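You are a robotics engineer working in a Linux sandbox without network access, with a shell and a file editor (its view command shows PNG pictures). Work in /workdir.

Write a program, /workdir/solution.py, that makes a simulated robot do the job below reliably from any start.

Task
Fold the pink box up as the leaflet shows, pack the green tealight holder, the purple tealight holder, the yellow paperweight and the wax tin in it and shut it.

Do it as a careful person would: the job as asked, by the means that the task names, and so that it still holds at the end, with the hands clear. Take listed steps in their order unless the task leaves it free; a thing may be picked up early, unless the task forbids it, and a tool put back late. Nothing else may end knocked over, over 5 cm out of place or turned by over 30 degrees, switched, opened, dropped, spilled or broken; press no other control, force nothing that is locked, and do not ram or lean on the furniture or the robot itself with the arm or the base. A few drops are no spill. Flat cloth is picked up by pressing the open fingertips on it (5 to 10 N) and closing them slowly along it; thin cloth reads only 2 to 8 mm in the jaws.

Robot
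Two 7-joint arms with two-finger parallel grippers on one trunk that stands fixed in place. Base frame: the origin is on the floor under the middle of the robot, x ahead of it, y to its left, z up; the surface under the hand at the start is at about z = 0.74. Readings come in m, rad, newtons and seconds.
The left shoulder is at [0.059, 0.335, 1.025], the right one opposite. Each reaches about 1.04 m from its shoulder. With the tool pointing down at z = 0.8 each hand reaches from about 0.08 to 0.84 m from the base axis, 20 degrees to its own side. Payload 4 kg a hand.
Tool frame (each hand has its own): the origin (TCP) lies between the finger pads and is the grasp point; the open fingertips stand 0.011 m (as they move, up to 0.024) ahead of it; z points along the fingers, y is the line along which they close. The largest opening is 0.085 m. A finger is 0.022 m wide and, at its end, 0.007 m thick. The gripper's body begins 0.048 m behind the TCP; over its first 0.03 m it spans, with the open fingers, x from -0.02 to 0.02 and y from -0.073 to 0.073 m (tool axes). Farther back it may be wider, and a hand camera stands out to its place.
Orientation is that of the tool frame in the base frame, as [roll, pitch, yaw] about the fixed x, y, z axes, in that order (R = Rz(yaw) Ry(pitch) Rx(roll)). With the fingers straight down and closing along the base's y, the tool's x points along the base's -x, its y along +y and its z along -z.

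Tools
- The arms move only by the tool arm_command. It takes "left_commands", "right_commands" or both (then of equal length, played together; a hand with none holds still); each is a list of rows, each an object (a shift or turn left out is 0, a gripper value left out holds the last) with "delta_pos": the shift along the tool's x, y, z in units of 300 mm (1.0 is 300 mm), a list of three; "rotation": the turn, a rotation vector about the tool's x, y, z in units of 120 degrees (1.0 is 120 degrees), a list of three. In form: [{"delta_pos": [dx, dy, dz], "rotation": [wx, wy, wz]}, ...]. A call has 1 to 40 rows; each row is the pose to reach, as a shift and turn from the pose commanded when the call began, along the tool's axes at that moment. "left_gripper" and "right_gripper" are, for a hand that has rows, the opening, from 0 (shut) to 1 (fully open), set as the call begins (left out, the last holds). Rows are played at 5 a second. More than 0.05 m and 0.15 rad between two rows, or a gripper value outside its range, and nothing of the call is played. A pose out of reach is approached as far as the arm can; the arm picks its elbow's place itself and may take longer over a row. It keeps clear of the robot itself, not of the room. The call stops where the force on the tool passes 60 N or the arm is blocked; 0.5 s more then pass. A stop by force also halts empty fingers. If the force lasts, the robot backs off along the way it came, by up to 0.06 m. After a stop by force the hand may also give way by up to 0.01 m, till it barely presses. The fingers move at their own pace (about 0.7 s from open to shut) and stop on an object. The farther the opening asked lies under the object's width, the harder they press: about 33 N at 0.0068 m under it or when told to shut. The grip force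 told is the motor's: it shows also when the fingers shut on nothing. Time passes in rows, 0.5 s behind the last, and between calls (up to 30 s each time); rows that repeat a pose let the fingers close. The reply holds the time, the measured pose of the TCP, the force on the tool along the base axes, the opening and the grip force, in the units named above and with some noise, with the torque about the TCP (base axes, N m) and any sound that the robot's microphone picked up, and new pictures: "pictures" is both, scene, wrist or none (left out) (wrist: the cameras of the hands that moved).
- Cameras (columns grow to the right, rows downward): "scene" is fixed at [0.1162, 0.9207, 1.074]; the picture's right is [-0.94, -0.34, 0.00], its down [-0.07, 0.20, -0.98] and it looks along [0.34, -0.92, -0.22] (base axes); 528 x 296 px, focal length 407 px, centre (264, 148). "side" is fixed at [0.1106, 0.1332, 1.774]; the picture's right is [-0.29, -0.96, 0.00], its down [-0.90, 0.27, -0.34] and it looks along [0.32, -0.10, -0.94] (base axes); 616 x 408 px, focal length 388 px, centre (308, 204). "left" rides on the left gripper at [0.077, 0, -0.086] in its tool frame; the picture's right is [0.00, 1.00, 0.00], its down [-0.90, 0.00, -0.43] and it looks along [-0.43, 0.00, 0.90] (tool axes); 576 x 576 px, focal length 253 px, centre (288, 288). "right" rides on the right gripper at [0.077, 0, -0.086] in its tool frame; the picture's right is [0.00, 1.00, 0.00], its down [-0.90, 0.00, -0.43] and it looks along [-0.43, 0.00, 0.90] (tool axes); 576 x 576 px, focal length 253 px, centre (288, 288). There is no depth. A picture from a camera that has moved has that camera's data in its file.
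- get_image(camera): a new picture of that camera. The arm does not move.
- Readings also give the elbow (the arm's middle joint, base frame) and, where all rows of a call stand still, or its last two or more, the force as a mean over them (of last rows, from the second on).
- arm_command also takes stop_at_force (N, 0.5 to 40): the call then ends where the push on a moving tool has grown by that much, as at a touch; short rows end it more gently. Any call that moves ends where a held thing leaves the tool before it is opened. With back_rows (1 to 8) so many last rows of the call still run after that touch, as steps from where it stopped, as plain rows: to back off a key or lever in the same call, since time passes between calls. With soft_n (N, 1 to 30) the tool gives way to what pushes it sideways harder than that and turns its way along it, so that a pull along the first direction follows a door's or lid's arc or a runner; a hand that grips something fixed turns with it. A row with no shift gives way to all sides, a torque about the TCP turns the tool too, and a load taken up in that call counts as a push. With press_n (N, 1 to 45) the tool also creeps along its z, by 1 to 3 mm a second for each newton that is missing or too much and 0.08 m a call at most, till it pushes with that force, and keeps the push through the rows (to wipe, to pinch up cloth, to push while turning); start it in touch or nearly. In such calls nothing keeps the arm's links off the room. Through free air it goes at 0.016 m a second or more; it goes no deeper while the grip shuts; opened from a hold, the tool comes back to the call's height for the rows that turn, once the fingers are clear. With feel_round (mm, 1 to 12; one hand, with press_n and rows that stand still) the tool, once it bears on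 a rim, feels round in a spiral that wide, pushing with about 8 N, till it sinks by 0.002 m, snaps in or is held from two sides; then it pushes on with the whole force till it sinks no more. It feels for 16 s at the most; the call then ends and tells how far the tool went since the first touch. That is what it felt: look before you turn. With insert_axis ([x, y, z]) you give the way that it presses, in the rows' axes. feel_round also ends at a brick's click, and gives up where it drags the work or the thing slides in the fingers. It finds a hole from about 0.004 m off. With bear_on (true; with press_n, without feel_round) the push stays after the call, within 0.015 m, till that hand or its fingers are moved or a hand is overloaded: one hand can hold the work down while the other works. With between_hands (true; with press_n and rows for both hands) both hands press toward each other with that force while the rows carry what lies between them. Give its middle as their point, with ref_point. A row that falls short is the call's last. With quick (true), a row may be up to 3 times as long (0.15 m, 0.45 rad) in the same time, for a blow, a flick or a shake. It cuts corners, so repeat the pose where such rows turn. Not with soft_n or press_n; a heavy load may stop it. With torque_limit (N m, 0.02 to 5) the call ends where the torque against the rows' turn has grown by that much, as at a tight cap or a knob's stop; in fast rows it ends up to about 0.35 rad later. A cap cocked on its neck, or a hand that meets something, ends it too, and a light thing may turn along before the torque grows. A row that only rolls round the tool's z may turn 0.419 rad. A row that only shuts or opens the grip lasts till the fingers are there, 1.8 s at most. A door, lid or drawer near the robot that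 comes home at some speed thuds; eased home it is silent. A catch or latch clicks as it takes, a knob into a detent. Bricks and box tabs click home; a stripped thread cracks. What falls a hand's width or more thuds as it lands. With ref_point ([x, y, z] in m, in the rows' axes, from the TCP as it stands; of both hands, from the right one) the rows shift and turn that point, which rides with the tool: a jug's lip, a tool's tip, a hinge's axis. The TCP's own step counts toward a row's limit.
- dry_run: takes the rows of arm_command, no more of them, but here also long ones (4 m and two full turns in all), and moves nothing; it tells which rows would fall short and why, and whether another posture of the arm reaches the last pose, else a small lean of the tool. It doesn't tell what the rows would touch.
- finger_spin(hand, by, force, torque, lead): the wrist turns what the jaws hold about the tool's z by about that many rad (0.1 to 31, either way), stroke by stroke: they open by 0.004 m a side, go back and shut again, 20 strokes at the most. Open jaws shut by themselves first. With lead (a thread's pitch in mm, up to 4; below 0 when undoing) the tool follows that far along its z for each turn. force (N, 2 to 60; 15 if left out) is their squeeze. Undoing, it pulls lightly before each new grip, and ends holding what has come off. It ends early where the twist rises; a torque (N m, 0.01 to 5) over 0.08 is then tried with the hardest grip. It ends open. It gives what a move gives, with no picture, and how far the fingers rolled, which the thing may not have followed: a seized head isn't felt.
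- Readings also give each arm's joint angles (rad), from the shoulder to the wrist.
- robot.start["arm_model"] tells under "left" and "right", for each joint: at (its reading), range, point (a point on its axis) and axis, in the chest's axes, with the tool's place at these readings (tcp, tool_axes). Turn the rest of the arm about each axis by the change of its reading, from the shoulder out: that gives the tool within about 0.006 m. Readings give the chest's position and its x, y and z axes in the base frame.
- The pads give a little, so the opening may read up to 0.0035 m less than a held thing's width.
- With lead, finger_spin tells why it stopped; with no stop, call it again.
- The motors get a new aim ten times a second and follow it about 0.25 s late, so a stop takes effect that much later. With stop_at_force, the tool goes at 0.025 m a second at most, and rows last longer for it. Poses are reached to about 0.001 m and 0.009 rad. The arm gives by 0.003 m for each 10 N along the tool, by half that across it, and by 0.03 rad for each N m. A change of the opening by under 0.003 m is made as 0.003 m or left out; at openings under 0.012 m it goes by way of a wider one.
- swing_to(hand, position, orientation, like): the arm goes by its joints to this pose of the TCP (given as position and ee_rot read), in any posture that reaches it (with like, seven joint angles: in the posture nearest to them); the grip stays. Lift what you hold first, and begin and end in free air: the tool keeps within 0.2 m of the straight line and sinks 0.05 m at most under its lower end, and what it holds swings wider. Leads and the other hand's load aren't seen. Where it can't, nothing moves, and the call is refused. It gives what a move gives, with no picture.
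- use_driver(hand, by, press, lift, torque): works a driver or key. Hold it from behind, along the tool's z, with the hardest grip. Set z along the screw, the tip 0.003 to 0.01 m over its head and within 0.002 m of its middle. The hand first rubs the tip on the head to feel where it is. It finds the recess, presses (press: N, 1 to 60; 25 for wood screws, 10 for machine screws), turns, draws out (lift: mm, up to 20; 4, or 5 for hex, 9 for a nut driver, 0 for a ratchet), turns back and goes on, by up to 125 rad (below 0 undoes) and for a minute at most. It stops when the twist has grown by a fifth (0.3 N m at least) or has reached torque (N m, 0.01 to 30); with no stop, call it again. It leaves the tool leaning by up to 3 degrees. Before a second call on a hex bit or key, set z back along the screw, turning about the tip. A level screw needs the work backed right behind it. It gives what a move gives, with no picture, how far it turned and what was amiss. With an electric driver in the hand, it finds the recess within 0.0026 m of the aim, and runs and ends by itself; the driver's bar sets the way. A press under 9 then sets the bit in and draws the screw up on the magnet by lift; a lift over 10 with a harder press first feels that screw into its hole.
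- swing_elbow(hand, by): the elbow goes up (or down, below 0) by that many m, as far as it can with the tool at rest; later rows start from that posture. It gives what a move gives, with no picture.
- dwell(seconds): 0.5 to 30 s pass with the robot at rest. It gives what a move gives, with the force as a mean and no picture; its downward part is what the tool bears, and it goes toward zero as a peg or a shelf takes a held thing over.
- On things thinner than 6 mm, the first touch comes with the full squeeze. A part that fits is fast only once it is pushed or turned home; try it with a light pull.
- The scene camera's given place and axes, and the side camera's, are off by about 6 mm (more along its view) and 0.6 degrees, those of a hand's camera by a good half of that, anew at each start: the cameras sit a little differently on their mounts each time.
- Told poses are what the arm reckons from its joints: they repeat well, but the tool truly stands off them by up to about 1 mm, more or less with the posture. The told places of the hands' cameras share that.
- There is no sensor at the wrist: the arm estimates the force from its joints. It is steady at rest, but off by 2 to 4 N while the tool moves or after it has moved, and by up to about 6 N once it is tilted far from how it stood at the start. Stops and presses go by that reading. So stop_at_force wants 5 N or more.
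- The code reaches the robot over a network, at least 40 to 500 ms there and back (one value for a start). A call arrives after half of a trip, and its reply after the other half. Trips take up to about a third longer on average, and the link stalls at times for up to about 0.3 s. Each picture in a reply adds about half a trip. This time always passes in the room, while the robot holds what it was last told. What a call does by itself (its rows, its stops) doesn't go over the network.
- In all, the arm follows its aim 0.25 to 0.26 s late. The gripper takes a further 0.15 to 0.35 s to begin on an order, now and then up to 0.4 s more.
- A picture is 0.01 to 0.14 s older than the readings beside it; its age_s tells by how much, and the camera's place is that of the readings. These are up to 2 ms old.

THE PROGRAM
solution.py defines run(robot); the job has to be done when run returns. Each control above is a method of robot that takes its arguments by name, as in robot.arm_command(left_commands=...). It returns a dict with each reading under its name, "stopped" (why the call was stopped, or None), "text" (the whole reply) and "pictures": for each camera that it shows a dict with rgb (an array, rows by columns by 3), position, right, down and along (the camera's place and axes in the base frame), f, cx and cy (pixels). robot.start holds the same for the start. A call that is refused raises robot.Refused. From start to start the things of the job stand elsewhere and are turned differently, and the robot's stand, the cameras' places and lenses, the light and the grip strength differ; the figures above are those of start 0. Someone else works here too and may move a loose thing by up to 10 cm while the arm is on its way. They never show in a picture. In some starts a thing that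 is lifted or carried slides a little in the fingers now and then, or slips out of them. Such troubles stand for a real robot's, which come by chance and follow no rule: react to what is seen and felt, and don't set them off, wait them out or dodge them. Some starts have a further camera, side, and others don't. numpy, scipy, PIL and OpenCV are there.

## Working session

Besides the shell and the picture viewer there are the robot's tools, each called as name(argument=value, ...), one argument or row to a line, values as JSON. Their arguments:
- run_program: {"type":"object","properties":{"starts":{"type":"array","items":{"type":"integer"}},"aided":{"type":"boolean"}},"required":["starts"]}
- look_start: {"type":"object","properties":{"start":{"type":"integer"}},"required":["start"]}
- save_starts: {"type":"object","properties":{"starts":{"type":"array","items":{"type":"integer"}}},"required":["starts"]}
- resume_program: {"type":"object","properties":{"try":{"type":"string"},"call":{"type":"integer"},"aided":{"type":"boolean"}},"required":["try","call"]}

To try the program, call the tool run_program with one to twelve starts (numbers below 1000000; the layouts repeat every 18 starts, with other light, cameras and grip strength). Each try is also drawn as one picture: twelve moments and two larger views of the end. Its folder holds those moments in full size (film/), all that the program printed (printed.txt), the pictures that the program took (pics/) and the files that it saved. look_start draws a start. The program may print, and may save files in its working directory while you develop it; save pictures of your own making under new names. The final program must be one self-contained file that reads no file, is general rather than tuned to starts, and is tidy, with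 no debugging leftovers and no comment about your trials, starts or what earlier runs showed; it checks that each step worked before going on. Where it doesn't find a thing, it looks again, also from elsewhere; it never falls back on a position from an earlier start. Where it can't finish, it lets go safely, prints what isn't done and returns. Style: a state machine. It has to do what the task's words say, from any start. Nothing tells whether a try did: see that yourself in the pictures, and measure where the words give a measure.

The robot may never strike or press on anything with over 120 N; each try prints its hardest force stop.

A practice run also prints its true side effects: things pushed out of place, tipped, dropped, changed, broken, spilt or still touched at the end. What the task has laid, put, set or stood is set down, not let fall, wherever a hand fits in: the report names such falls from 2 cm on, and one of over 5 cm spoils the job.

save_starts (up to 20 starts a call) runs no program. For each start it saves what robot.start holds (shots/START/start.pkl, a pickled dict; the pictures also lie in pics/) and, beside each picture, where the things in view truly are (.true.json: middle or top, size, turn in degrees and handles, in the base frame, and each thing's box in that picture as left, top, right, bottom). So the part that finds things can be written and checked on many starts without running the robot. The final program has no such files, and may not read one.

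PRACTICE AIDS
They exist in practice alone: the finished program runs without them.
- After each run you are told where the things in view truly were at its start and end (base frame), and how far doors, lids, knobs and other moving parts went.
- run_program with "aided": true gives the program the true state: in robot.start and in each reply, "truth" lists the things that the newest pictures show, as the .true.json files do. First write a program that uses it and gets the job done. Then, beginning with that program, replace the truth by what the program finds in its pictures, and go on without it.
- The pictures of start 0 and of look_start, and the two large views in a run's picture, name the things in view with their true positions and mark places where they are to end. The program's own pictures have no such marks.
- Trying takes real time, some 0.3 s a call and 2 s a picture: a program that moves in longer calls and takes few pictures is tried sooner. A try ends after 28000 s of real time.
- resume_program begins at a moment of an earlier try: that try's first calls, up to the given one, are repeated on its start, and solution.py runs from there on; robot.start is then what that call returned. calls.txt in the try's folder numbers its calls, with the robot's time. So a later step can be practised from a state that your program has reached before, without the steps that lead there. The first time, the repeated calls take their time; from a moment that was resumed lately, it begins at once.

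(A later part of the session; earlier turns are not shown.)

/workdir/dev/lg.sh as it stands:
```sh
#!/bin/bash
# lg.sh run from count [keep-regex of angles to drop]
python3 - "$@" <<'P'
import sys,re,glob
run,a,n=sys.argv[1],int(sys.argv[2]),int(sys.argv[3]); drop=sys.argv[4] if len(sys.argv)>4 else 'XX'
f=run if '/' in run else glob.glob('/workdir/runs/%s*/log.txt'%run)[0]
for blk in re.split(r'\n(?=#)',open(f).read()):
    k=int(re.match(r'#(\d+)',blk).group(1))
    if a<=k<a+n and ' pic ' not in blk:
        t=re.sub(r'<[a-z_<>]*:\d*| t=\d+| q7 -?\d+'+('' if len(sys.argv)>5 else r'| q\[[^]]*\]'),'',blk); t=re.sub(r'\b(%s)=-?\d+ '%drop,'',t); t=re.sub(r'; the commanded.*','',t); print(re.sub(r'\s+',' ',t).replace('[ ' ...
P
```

```bash
cd /workdir; grep -h "V measure\|V free\|V calib" runs/045_start*/log.txt | cut -c1-150; dev/lg.sh 045_start1 124 46 'Ls|Rs|LF|RF|LB|RB' | cut -c1-170
```

```text
   V calibrate  [-0.4  0.7] 0.6 sup(1336, 61)  {'left': [3.58, -0.19, -2.62, 0.2, -0.21, -0.05], 'right': [1.36, -0.44, -0.78, 0.05, -0.04, -0.03]}
   V measure 70.11386324074459 [ 0.4 -2.8] 0.2 sup(116, 1) 
   V measure 70.02231015797452 [-0.7 -0.3] 0.1 sup(107, 6) 
   V measure 88.00575709115594 [-0.9 -0.5] -0.0 sup(190, 6) 
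   V measure 86.644161235839 [ 0.3 -0.1] 0.1 sup(197, 2) 
   V measure 86.72959967048705 [-0.2 -1.6] 0.3 sup(237, 11) 
   V measure 88.32471476784048 [ 0.3 -1.2] 0.3 sup(169, 1) 
   V measure 27.58385727247538 [-1.2 -1.4] 0.0 sup(94, 0) 
   V free 20
   V measure 55.679993626122425 [ 0.5 -0.4] -0.6 sup(177, 6) Rw-34
   V measure 72.53918607925567 [ 1.2 -0.1] 0.8 sup(480, 4) LB+8 Rw-17
   V measure 55.6632097037179 [ 1.3 -0.5] 0.2 sup(175, 6) Rw-39
   V calibrate  [1.8 0.1] -0.1 sup(1396, 82)  {'left': [-0.86, 3.0, 5.41, 0.05, 0.25, 0.06], 'right': [1.66, 2.61, -1.07, -0.31, 0.05, -0.01]}
   V measure 70.93693096255242 [-0.4  0.8] 0.4 sup(86, 5) 
   V measure 70.83865763448446 [ 2.5 -0.1] -0.1 sup(111, 1) 
   V measure 87.3119800422443 [2.7 0.7] -0.2 sup(95, 2) 
   V measure 86.88876276224914 [ 1.2 -0.1] -0.2 sup(170, 0) 
   V measure 89.68813005683252 [-0.1 -0.8] 0.2 sup(227, 6) 
   V measure 86.64428892631452 [ 0.6 -0.4] 0.1 sup(166, 2) 
   V measure 30.404762158920175 [ 0.7 -0.8] -0.0 sup(89, 0) 
   V measure FAIL [  9.3 -90.8] 3.0 sup(33, 339) Rs+5 fw-10
   V measure 11.447462385328604 [1.2 0.6] -0.3 sup(423, 5) in-5
   V measure 28.29602032721874 [1.3 0.6] -0.3 sup(422, 6) in-5
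   V free 162
   V measure 102.45290621625911 [0.7 0.1] 0.6 sup(166, 1) Lw+12
   V measure 56.458063083339745 [1.4 1.9] -0.9 sup(148, 1) Rw-34
   V measure 102.46354434598658 [0.9 1. ] 0.0 sup(393, 7) Rw+12
   V measure 54.56646382803212 [0.4 0.7] -0.1 sup(87, 0) 
   V measure 15.450398842166887 [ 0.5 -1.2] 0.1 sup(220, 4) bw+16
   V measure 10.825907180532173 [0.7 0.8] -0.2 sup(347, 0) 
   V measure 18.569367840772706 [ 0.8 -1. ] 0.0 sup(220, 0) bw+6
   V calibrate  [-0.8 -0.2] 0.0 sup(1242, 10)  {'left': [1.15, 1.12, -2.25, 0.22, 0.05, 0.03], 'right': [1.54, 1.83, 5.96, 0.06, -0.25, -0.08]}
   V measure 70.97639309715119 [-0.9  0.4] -0.7 sup(107, 2) 
   V measure 70.45743695771398 [1.4 0.5] -0.0 sup(101, 3) 
   V measure 87.20776588336322 [0.5 0.5] -0.1 sup(124, 1) 
   V measure 88.36892448373275 [-0.2 -0.1] -0.1 sup(214, 1) 
   V measure 87.55043872509518 [-0.5 -0.5] -0.3 sup(222, 10) 
   V measure 87.7821350039315 [-0.7 -0. ] -0.3 sup(169, 1) 
   V measure 29.681192576141427 [0.1 0.9] -0.0 sup(100, 2) 
   V free 78
   V measure 56.621571116468 [-0.9  1.2] -0.3 sup(169, 2) Lw-33
   V measure 121.87030220247992 [-1.3  0.6] -0.4 sup(364, 4) Lw+32
   V measure 89.90225032632053 [-0.7  1.9] 0.1 sup(112, 4) 
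   V measure 54.89852639112057 [-1.5  1.6] -0.7 sup(98, 0) 
   V measure 28.29244921013642 [-1.   0.3] -0.7 sup(223, 1) bw+28
   V measure 84.27807491099207 [-1.4  1.1] 0.2 sup(195, 11) lid-8
   V calibrate  [3.3 1.4] -0.2 sup(1110, 340)  {'left': [0.94, 3.01, -0.33, 0.04, -0.1, -0.03], 'right': [-0.18, 2.38, 4.72, 0.11, -0.42, -0.03]}
   V measure 70.84772754934892 [-1.2 -0.6] 0.3 sup(106, 3) 
   V measure 71.01696495747063 [2.3 1. ] 0.1 sup(104, 0) 
   V measure 90.38226601193364 [1.8 1. ] 0.0 sup(205, 6) 
   V measure 88.08252136529558 [2.1 0.4] 0.0 sup(151, 1) 
   V measure 87.94666713680333 [-1.5  0.3] 0.2 sup(227, 10) 
   V measure 86.5970744257977 [-1.  -0.1] 0.1 sup(172, 1) 
   V measure 27.61868828594514 [1.4 1.7] 0.2 sup(91, 0) 
   V free 130
   V measure 57.46270433902211 [2.6 0.7] 0.9 sup(175, 13) Lw-33
   V measure 90.80799358023626 [1.7 0.7] 0.4 sup(340, 3) 
   V measure 56.884866186585555 [1.9 1.6] 0.1 sup(152, 3) Rw-33
   V measure 60.77080497884221 [1.4 0.3] -0.3 sup(360, 1) Rw-29
   V measure 56.380816524986415 [2.  1.6] -0.8 sup(150, 0) Rw-38
#124 swing_to right [0.381, -0.088, 0.741] -72.0 0
#125 circle:379 | r10 [-0.2 20.7 89.9] F[0 0 -1] g0.0 [0.381, -0.088, 0.741] -72.0 0
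#127 approach:842 | r1 [0.2 20.3 90.2] F[0 0 -1] g0.0 [0.381, -0.088, 0.741] -72.0 0
#128 bear:848 | r2 [-0.3 20.9 10.9] F[-1 0 0] g0.0 [0.381, -0.088, 0.741] -72.0 0
#129 bear:852 | r8 [0.4 20.7 2.9] F[1 9 34] g0.0 [0.381, -0.088, 0.741] -72.0 0
#130 circle:379 | l16 [-0.3 -191.8 89.3] F[-3 0 1] g0.0 [0.381, -0.088, 0.741] -72.0 0
#132 approach:842 | l1 [-0.5 -191.2 89.6] F[-2 0 0] g0.0 [0.381, -0.088, 0.741] -72.0 0
#133 sound:950 | l4 [-0.5 -191.3 4.4] F[-2 0 2] g0.0 [0.381, -0.088, 0.741] -72.0 0
#134 sound:951 | l4 [-0.3 -191.1 -4.9] F[-2 0 1] g0.0 [0.381, -0.088, 0.741] -72.0 0
#135 sound:950 | l4 [-0.5 -122.2 7.7] F[-2 1 2] g0.0 [0.381, -0.088, 0.741] -72.0 0
#136 sound:951 | l4 [-0.6 -122.2 2.5] F[-3 0 10] g0.0 [0.381, -0.088, 0.741] -72.0 0
#137 crimp:960 | l4 [-0.5 -191.2 3.1] F[-1 0 1] g0.0 [0.38, -0.088, 0.741] -72.0 0
#138 crimp:961 | l6 [-1.1 -183.5 -1.3] F[-3 -5 2] g0.0 [0.38, -0.088, 0.741] -72.0 0
#139 crimp:966 | l3 [-1.2 -183.4 -1.3] F[-3 -18 2] g0.0 [0.38, -0.088, 0.741] -72.0 0
#140 crimp:967 | l22 [-1.3 -173.9 28.8] F[-1 -18 7] g0.0 top=15 in=22 [0.381, -0.088, 0.741] -72.0 0
#141 crimp:969 | l14 [-1.4 -168.6 34.1] F[-3 0 3] g0.0 top=5 in=42 [0.381, -0.088, 0.741] -72.0 0
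#142 crimp:971 | l1 [-0.8 -175.8 33.7] F[-1 1 1] g0.0 top=1 in=29 [0.381, -0.088, 0.741] -72.0 0
#143 lift:321 | l2 [-0.1 -176.4 109.5] F[-3 0 1] g0.0 top=1 in=29 [0.381, -0.088, 0.741] -72.0 0
#145 lock_front:1100 | l5 [-66.2 -68.3 63.3] F[-1 -1 2] g0.0 top=1 in=29 [0.381, -0.088, 0.741] -72.0 0
#146 lock_front:1101 | l6 [-43.8 -69.2 46.7] F[1 0 8] g0.0 top=1 in=29 [0.381, -0.088, 0.741] -72.0 0
#147 let_go:866 | r4 [1.6 21. 8.4] F[0 -1 -2] g0.0 top=1 in=29 [0.38, -0.088, 0.741] -72.0 0
#148 lift:321 | r3 [1.1 20.6 99.6] F[1 1 -1] g0.0 top=1 in=29 [0.38, -0.088, 0.741] -72.0 0
#149 lock_front:1105 | r3 [17.8 69.9 60.8] F[-1 0 0] g85.1 top=1 in=29 [0.38, -0.087, 0.741] -72.0 0
#150 lock_front:1106 | r7 [-2. 71.3 40.1] F[-3 1 9] g88.0 top=1 in=29 [0.38, -0.087, 0.741] -72.0 0
#151 lift:321 | l1 [-46.5 -68.6 81.4] F[-3 0 2] g0.0 in=29 [0.38, -0.087, 0.741] -72.0 0
#152 circle:379 | l5 [-31.6 -190.9 87.4] F[-1 0 3] g0.0 in=29 [0.38, -0.088, 0.741] -72.0 0
#153 lock_front:1110 | l2 [-32.4 -190.5 7.5] F[-3 -1 2] g0.0 in=29 [0.38, -0.088, 0.741] -72.0 0
#154 lock_front:1111 | l34 [-31.9 -31.7 29.5] F[0 0 3] g0.0 fw=18 top=1 in=29 [0.463, -0.064, 0.742] -76.0 0
#155 let_go:866 | r2 [0.5 69.1 39. ] F[0 0 -1] g85.1 fw=18 top=1 in=29 [0.463, -0.064, 0.742] -76.0 0
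#156 lift:321 | r2 [0.5 69.7 100.6] F[0 1 -2] g85.1 fw=18 top=1 in=29 [0.463, -0.064, 0.742] -76.0 0
#157 circle:379 | r12 [264. -44.1 203.3] F[-1 2 0] g85.1 fw=18 top=1 in=29 [0.463, -0.064, 0.742] -76.0 0
#158 swing_to right fw=18 top=1 in=29 [0.463, -0.064, 0.742] -76.0 0
#159 circle:379 | r8 [55.4 -52.6 89.6] F[0 0 -1] g61.9 fw=18 top=1 in=29 [0.463, -0.064, 0.742] -76.0 0
#160 seat_tabs:1122 | r4 [55.9 -52.3 9.5] F[0 0 1] g62.3 fw=9 top=1 in=29 [0.464, -0.063, 0.742] -75.0 0
#161 seat_tabs:1124 | r4 [56.1 -54.2 9.9] F[0 1 0] g44.8 fw=8 top=4 in=39 [0.464, -0.065, 0.742] -76.0 1
#162 seat_tabs:1124 | r4 [56.2 -60. 10.3] F[1 0 0] g30.8 fw=7 top=6 in=44 bw=-1 [0.463, -0.067, 0.742] -77.0 1
#163 seat_tabs:1124 | r4 [55.8 -64.1 10.7] F[0 2 1] g17.3 fw=6 top=8 in=56 bw=-1 [0.454, -0.068, 0.742] -76.0 1
#164 seat_tabs:1126 | l6 [-31.6 -64.6 70.8] F[-1 -1 1] g0.0 fw=6 top=8 in=56 bw=-1 [0.454, -0.068, 0.742] -76.0 1
#165 seat_tabs:1128 | r8 [55.9 -66.3 11. ] F[1 1 2] g7.6 fw=5 top=11 in=67 bw=-1 [0.442, -0.066, 0.742] -74.0 1
#166 seat_tabs:1133 | r1 [55.9 -66.4 11. ] F[1 1 2] g7.6 fw=5 top=11 in=67 bw=-1 [0.442, -0.066, 0.742] -74.0 1
#167 bear:848 | l1 [-31.7 -65.3 62. ] F[-1 1 2] g0.0 fw=5 top=10 in=67 bw=-1 [0.441, -0.066, 0.742] -74.0 1
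#168 bear:852 | l9 [-32.9 -65.9 47.5] F[6 1 28] g0.0 fw=3 top=2 in=80 bw=-1 [0.441, -0.065, 0.746] -74.0 3 == 5 TROUBLE the left hand finds no hold at the expected height
#169 grip:317 | r4 [54.5 -66.3 11. ] F[-1 0 -1] g27.2 fw=1 top=-1 in=44 bw=-1 [0.461, -0.055, 0.743] -76.0 1
```

```bash
cd /workdir && for s in 7 12 0 1; do grep -A1 "lock_front:110[16]\|lock_front:1111" runs/045_start$s/log.txt | grep -v "^--" | sed 's/<[a-z_<>:0-9]*//g; s/q\[[^]]*\]//; s/ t=[0-9]*//' | paste - - | sed 's/\s\+/ /g' | cut -c1-170; done; dev/lg.sh 045_start1 334 19 'Ls|Rs|LF|RF|LB|RB|fw|top|in|Lw|Rw' | cut -c1-170;  dev/lg.sh 045_start12 287 12 'Ls|Rs|LF|RF|LB|RB|fw|top|in|Lw|Rw' | cut -c1-170; cat dev/looks.py
```

```text
#152 lock_front:1101 | r6 [ 45.4 -69.6 46.9] F[-1 -1 9] g0.0 Ls=70 Rs=92 LF=87 RF=88 LB=87 RB=88 top=3 in=25 [0.425, 0.035, 0.741] -103.0 0
#156 lock_front:1106 | l7 [ 4.7 72.5 43.6] F[ 3 1 12] g86.7 Ls=92 Rs=92 LF=87 RF=88 LB=83 RB=86 top=3 in=25 [0.425, 0.035, 0.741] -103.0 0
#160 lock_front:1111 | r34 [ 31.3 -30.3 32.2] F[0 3 6] g0.0 Ls=92 Rs=92 LF=90 RF=90 LB=86 RB=90 fw=84 top=22 in=114 [0.428, 0.035, 0.741] -103.0 0
#147 lock_front:1101 | r6 [ 43.5 -68. 46.9] F[-2 1 6] g0.0 Ls=70 Rs=92 LF=86 RF=89 LB=88 RB=88 in=29 [0.562, -0.035, 0.741] -42.0 0
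#151 lock_front:1106 | l7 [ 3.1 70. 43.1] F[2 2 8] g87.5 Ls=91 Rs=92 LF=86 RF=89 LB=88 RB=88 in=29 [0.563, -0.036, 0.741] -42.0 0
#155 lock_front:1111 | r34 [ 32.3 -29.2 34.1] F[0 3 6] g0.0 Ls=92 Rs=92 LF=90 RF=90 LB=97 RB=99 fw=86 top=16 in=122 [0.569, -0.03, 0.741] -41.0 0
#151 lock_front:1101 | l6 [ 45.4 -70.2 47. ] F[-2 -2 7] g0.0 Ls=70 Rs=92 LF=87 RF=86 LB=87 RB=89 in=26 [0.578, 0.092, 0.741] 105.0 0
#155 lock_front:1106 | r7 [ 3.1 67.7 45.2] F[ 1 1 15] g86.7 Ls=92 Rs=92 LF=87 RF=86 LB=87 RB=92 in=26 [0.579, 0.09, 0.741] 106.0 0
#159 lock_front:1111 | l34 [ 31.7 -30.7 32.3] F[-1 1 6] g0.0 Ls=92 Rs=92 LF=90 RF=90 LB=88 RB=95 fw=86 top=13 in=124 [0.578, 0.09, 0.741] 107.0 0
#146 lock_front:1101 | l6 [-43.8 -69.2 46.7] F[1 0 8] g0.0 Ls=92 Rs=70 LF=87 RF=88 LB=87 RB=86 top=1 in=29 [0.381, -0.088, 0.741] -72.0 0
#150 lock_front:1106 | r7 [-2. 71.3 40.1] F[-3 1 9] g88.0 Ls=92 Rs=66 LF=88 RF=88 LB=85 RB=83 top=1 in=29 [0.38, -0.087, 0.741] -72.0 0
#154 lock_front:1111 | l34 [-31.9 -31.7 29.5] F[0 0 3] g0.0 Ls=70 Rs=66 LF=88 RF=87 LB=87 RB=86 fw=18 top=1 in=29 [0.463, -0.064, 0.742] -76.0 0
#196 lock_front:1101 | l6 [-44.3 -70.3 47.2] F[0 0 6] g0.0 Ls=90 Rs=66 LF=88 RF=86 LB=86 RB=86 fw=10 top=-1 in=34 [0.463, -0.052, 0.741] -75.0 0
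#200 lock_front:1106 | r7 [-3.9 71.7 44.2] F[-2 0 13] g86.8 Ls=92 Rs=92 LF=88 RF=86 LB=84 RB=82 fw=10 top=-1 in=34 [0.462, -0.052, 0.741] -78.0 0
#204 lock_front:1111 | l34 [-33. -30.7 31.9] F[-2 3 4] g0.0 Ls=92 Rs=92 LF=90 RF=90 LB=84 RB=82 fw=86 top=11 in=125 [0.462, -0.052, 0.741] -78.0 0
#334 swing_to right flap=54 [0.366, -0.075, 0.742] -74.0 0
#335 circle:379 | r8 [76.4 -68.4 91.7] F[2 0 -1] g0.0 flap=54 [0.366, -0.075, 0.742] -74.0 0
#337 approach:842 | r1 [76.5 -67.5 91.4] F[1 -1 -1] g0.0 flap=54 [0.366, -0.075, 0.742] -74.0 0
#338 bear:848 | r1 [76.5 -67.8 59.4] F[1 -1 -1] g0.0 flap=54 [0.366, -0.075, 0.742] -74.0 0
#339 bear:852 | r6 [76.9 -67.7 52. ] F[1 1 19] g0.0 flap=54 [0.366, -0.075, 0.742] -74.0 0
#340 swing_to left flap=54 [0.366, -0.076, 0.742] -74.0 0
#341 circle:379 | l9 [-39.7 268.4 90.3] F[-1 1 -1] g50.3 flap=54 [0.366, -0.076, 0.742] -74.0 0
#343 approach:842 | l1 [-40. 268.8 90.2] F[-1 0 1] g50.3 flap=54 [0.366, -0.076, 0.742] -74.0 0
#344 raise_back:1248 | l2 [-39.4 267.7 16.1] F[0 0 2] g50.3 flap=54 [0.366, -0.076, 0.742] -74.0 0
#345 raise_back:1249 | l2 [-40.3 251.4 16.6] F[1 0 3] g50.7 flap=60 [0.365, -0.075, 0.742] -74.0 0
#346 raise_back:1250 | l5 [-39. 252.3 16.3] F[-2 -4 4] g2.9 flap=94 [0.365, -0.075, 0.742] -74.0 0
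#347 raise_back:1255 | l40 [-39.9 149.9 177.2] F[-1 0 4] g2.9 lid=36 flap=42 [0.365, -0.075, 0.746] -74.0 3
#348 raise_back:1255 | l5 [-39.7 190.7 150.9] F[-1 0 2] g2.9 lid=27 flap=52 [0.365, -0.075, 0.745] -74.0 3
#349 grip:317 | l4 [-40. 190.2 151.5] F[-1 1 2] g34.0 lid=21 flap=52 [0.366, -0.075, 0.742] -74.0 0
#350 raise_back:1257 | l2 [-40.5 172.8 219.5] F[-1 1 1] g34.0 lid=21 flap=52 [0.366, -0.075, 0.742] -74.0 0
#351 lift:321 | l1 [-39.8 172.4 219.7] F[0 0 1] g34.0 lid=21 flap=52 [0.366, -0.075, 0.742] -74.0 0
#287 raise_back:1248 | l2 [-40.9 268.4 15.5] F[1 2 1] g50.5 flap=54 [0.514, -0.087, 0.742] -41.0 0
#288 raise_back:1249 | l2 [-40.3 252.2 16.8] F[0 4 2] g50.5 flap=57 [0.514, -0.087, 0.742] -41.0 0
#289 raise_back:1250 | l5 [-40.2 251.3 16.1] F[0 -1 3] g2.7 flap=94 [0.514, -0.087, 0.742] -41.0 0
#290 raise_back:1255 | l40 [-39.8 149.9 177.2] F[2 1 1] g3.2 lid=5 flap=49 [0.514, -0.087, 0.742] -41.0 0
#291 raise_back:1255 | l5 [-39.6 190.4 150.5] F[0 0 0] g3.2 lid=3 flap=57 [0.514, -0.087, 0.742] -41.0 1
#292 grip:317 | l4 [-40.1 190.5 151.7] F[0 0 0] g34.0 lid=2 flap=56 [0.514, -0.087, 0.742] -41.0 0
#293 raise_back:1257 | l2 [-39.5 172.9 218.4] F[1 0 2] g34.0 flap=55 [0.514, -0.087, 0.742] -41.0 0
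#294 lift:321 | l1 [-39.6 172.8 218.5] F[1 0 2] g34.0 flap=55 [0.514, -0.087, 0.742] -41.0 0
#296 let_go:866 | r3 [76.6 -66.8 59.4] F[1 1 0] g0.0 flap=55 [0.514, -0.088, 0.741] -42.0 0
#297 lift:321 | l2 [-39.9 172.4 219.2] F[1 0 2] g34.0 | r2 [77.1 -67.2 100.4] F[2 2 -1] g0.0 flap=55 [0.514, -0.088, 0.741] -42.0 0
#298 go_home:329 | l5 [-208.4 169.2 191.3] F[-1 0 1] g34.0 | r5 [143.6 -226.5 191.7] F[0 2 -2] g0.0 bw=29 flap=55 [0.514, -0.088, 0.741] -42.0 0 == 10 done
import json,glob,numpy as np
from PIL import Image
def load(f):
    c=json.load(open(f.replace('.png','.json'))); c={k:np.array(v) for k,v in c.items()}; c['rgb']=np.array(Image.open(f).convert('RGB')); return c
def looks(run):
    out=[]
    for d in sorted(glob.glob('/workdir/runs/%s*'%run)):
        try: L=[json.loads(l) for l in open(d+'/looks.jsonl')]
        except FileNotFoundError: continue
        F=sorted(f for f in glob.glob(d+'/pics/*.png') if '/000_' not in f)
        assert len(F)==len(L),(d,len(F),len(L))
        for l,f in zip(L,F): l['file']=f; out.append(l)
    return out
```

```bash
cd /workdir; ls; wc -l dev/p*.py
```

```text
__pycache__
dev
pics
runs
shots
solution.py
start0
  389 dev/p1.py
   92 dev/p2a.py
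  263 dev/p2b.py
  706 dev/p3.py
   16 dev/p4.py
 1466 total
```

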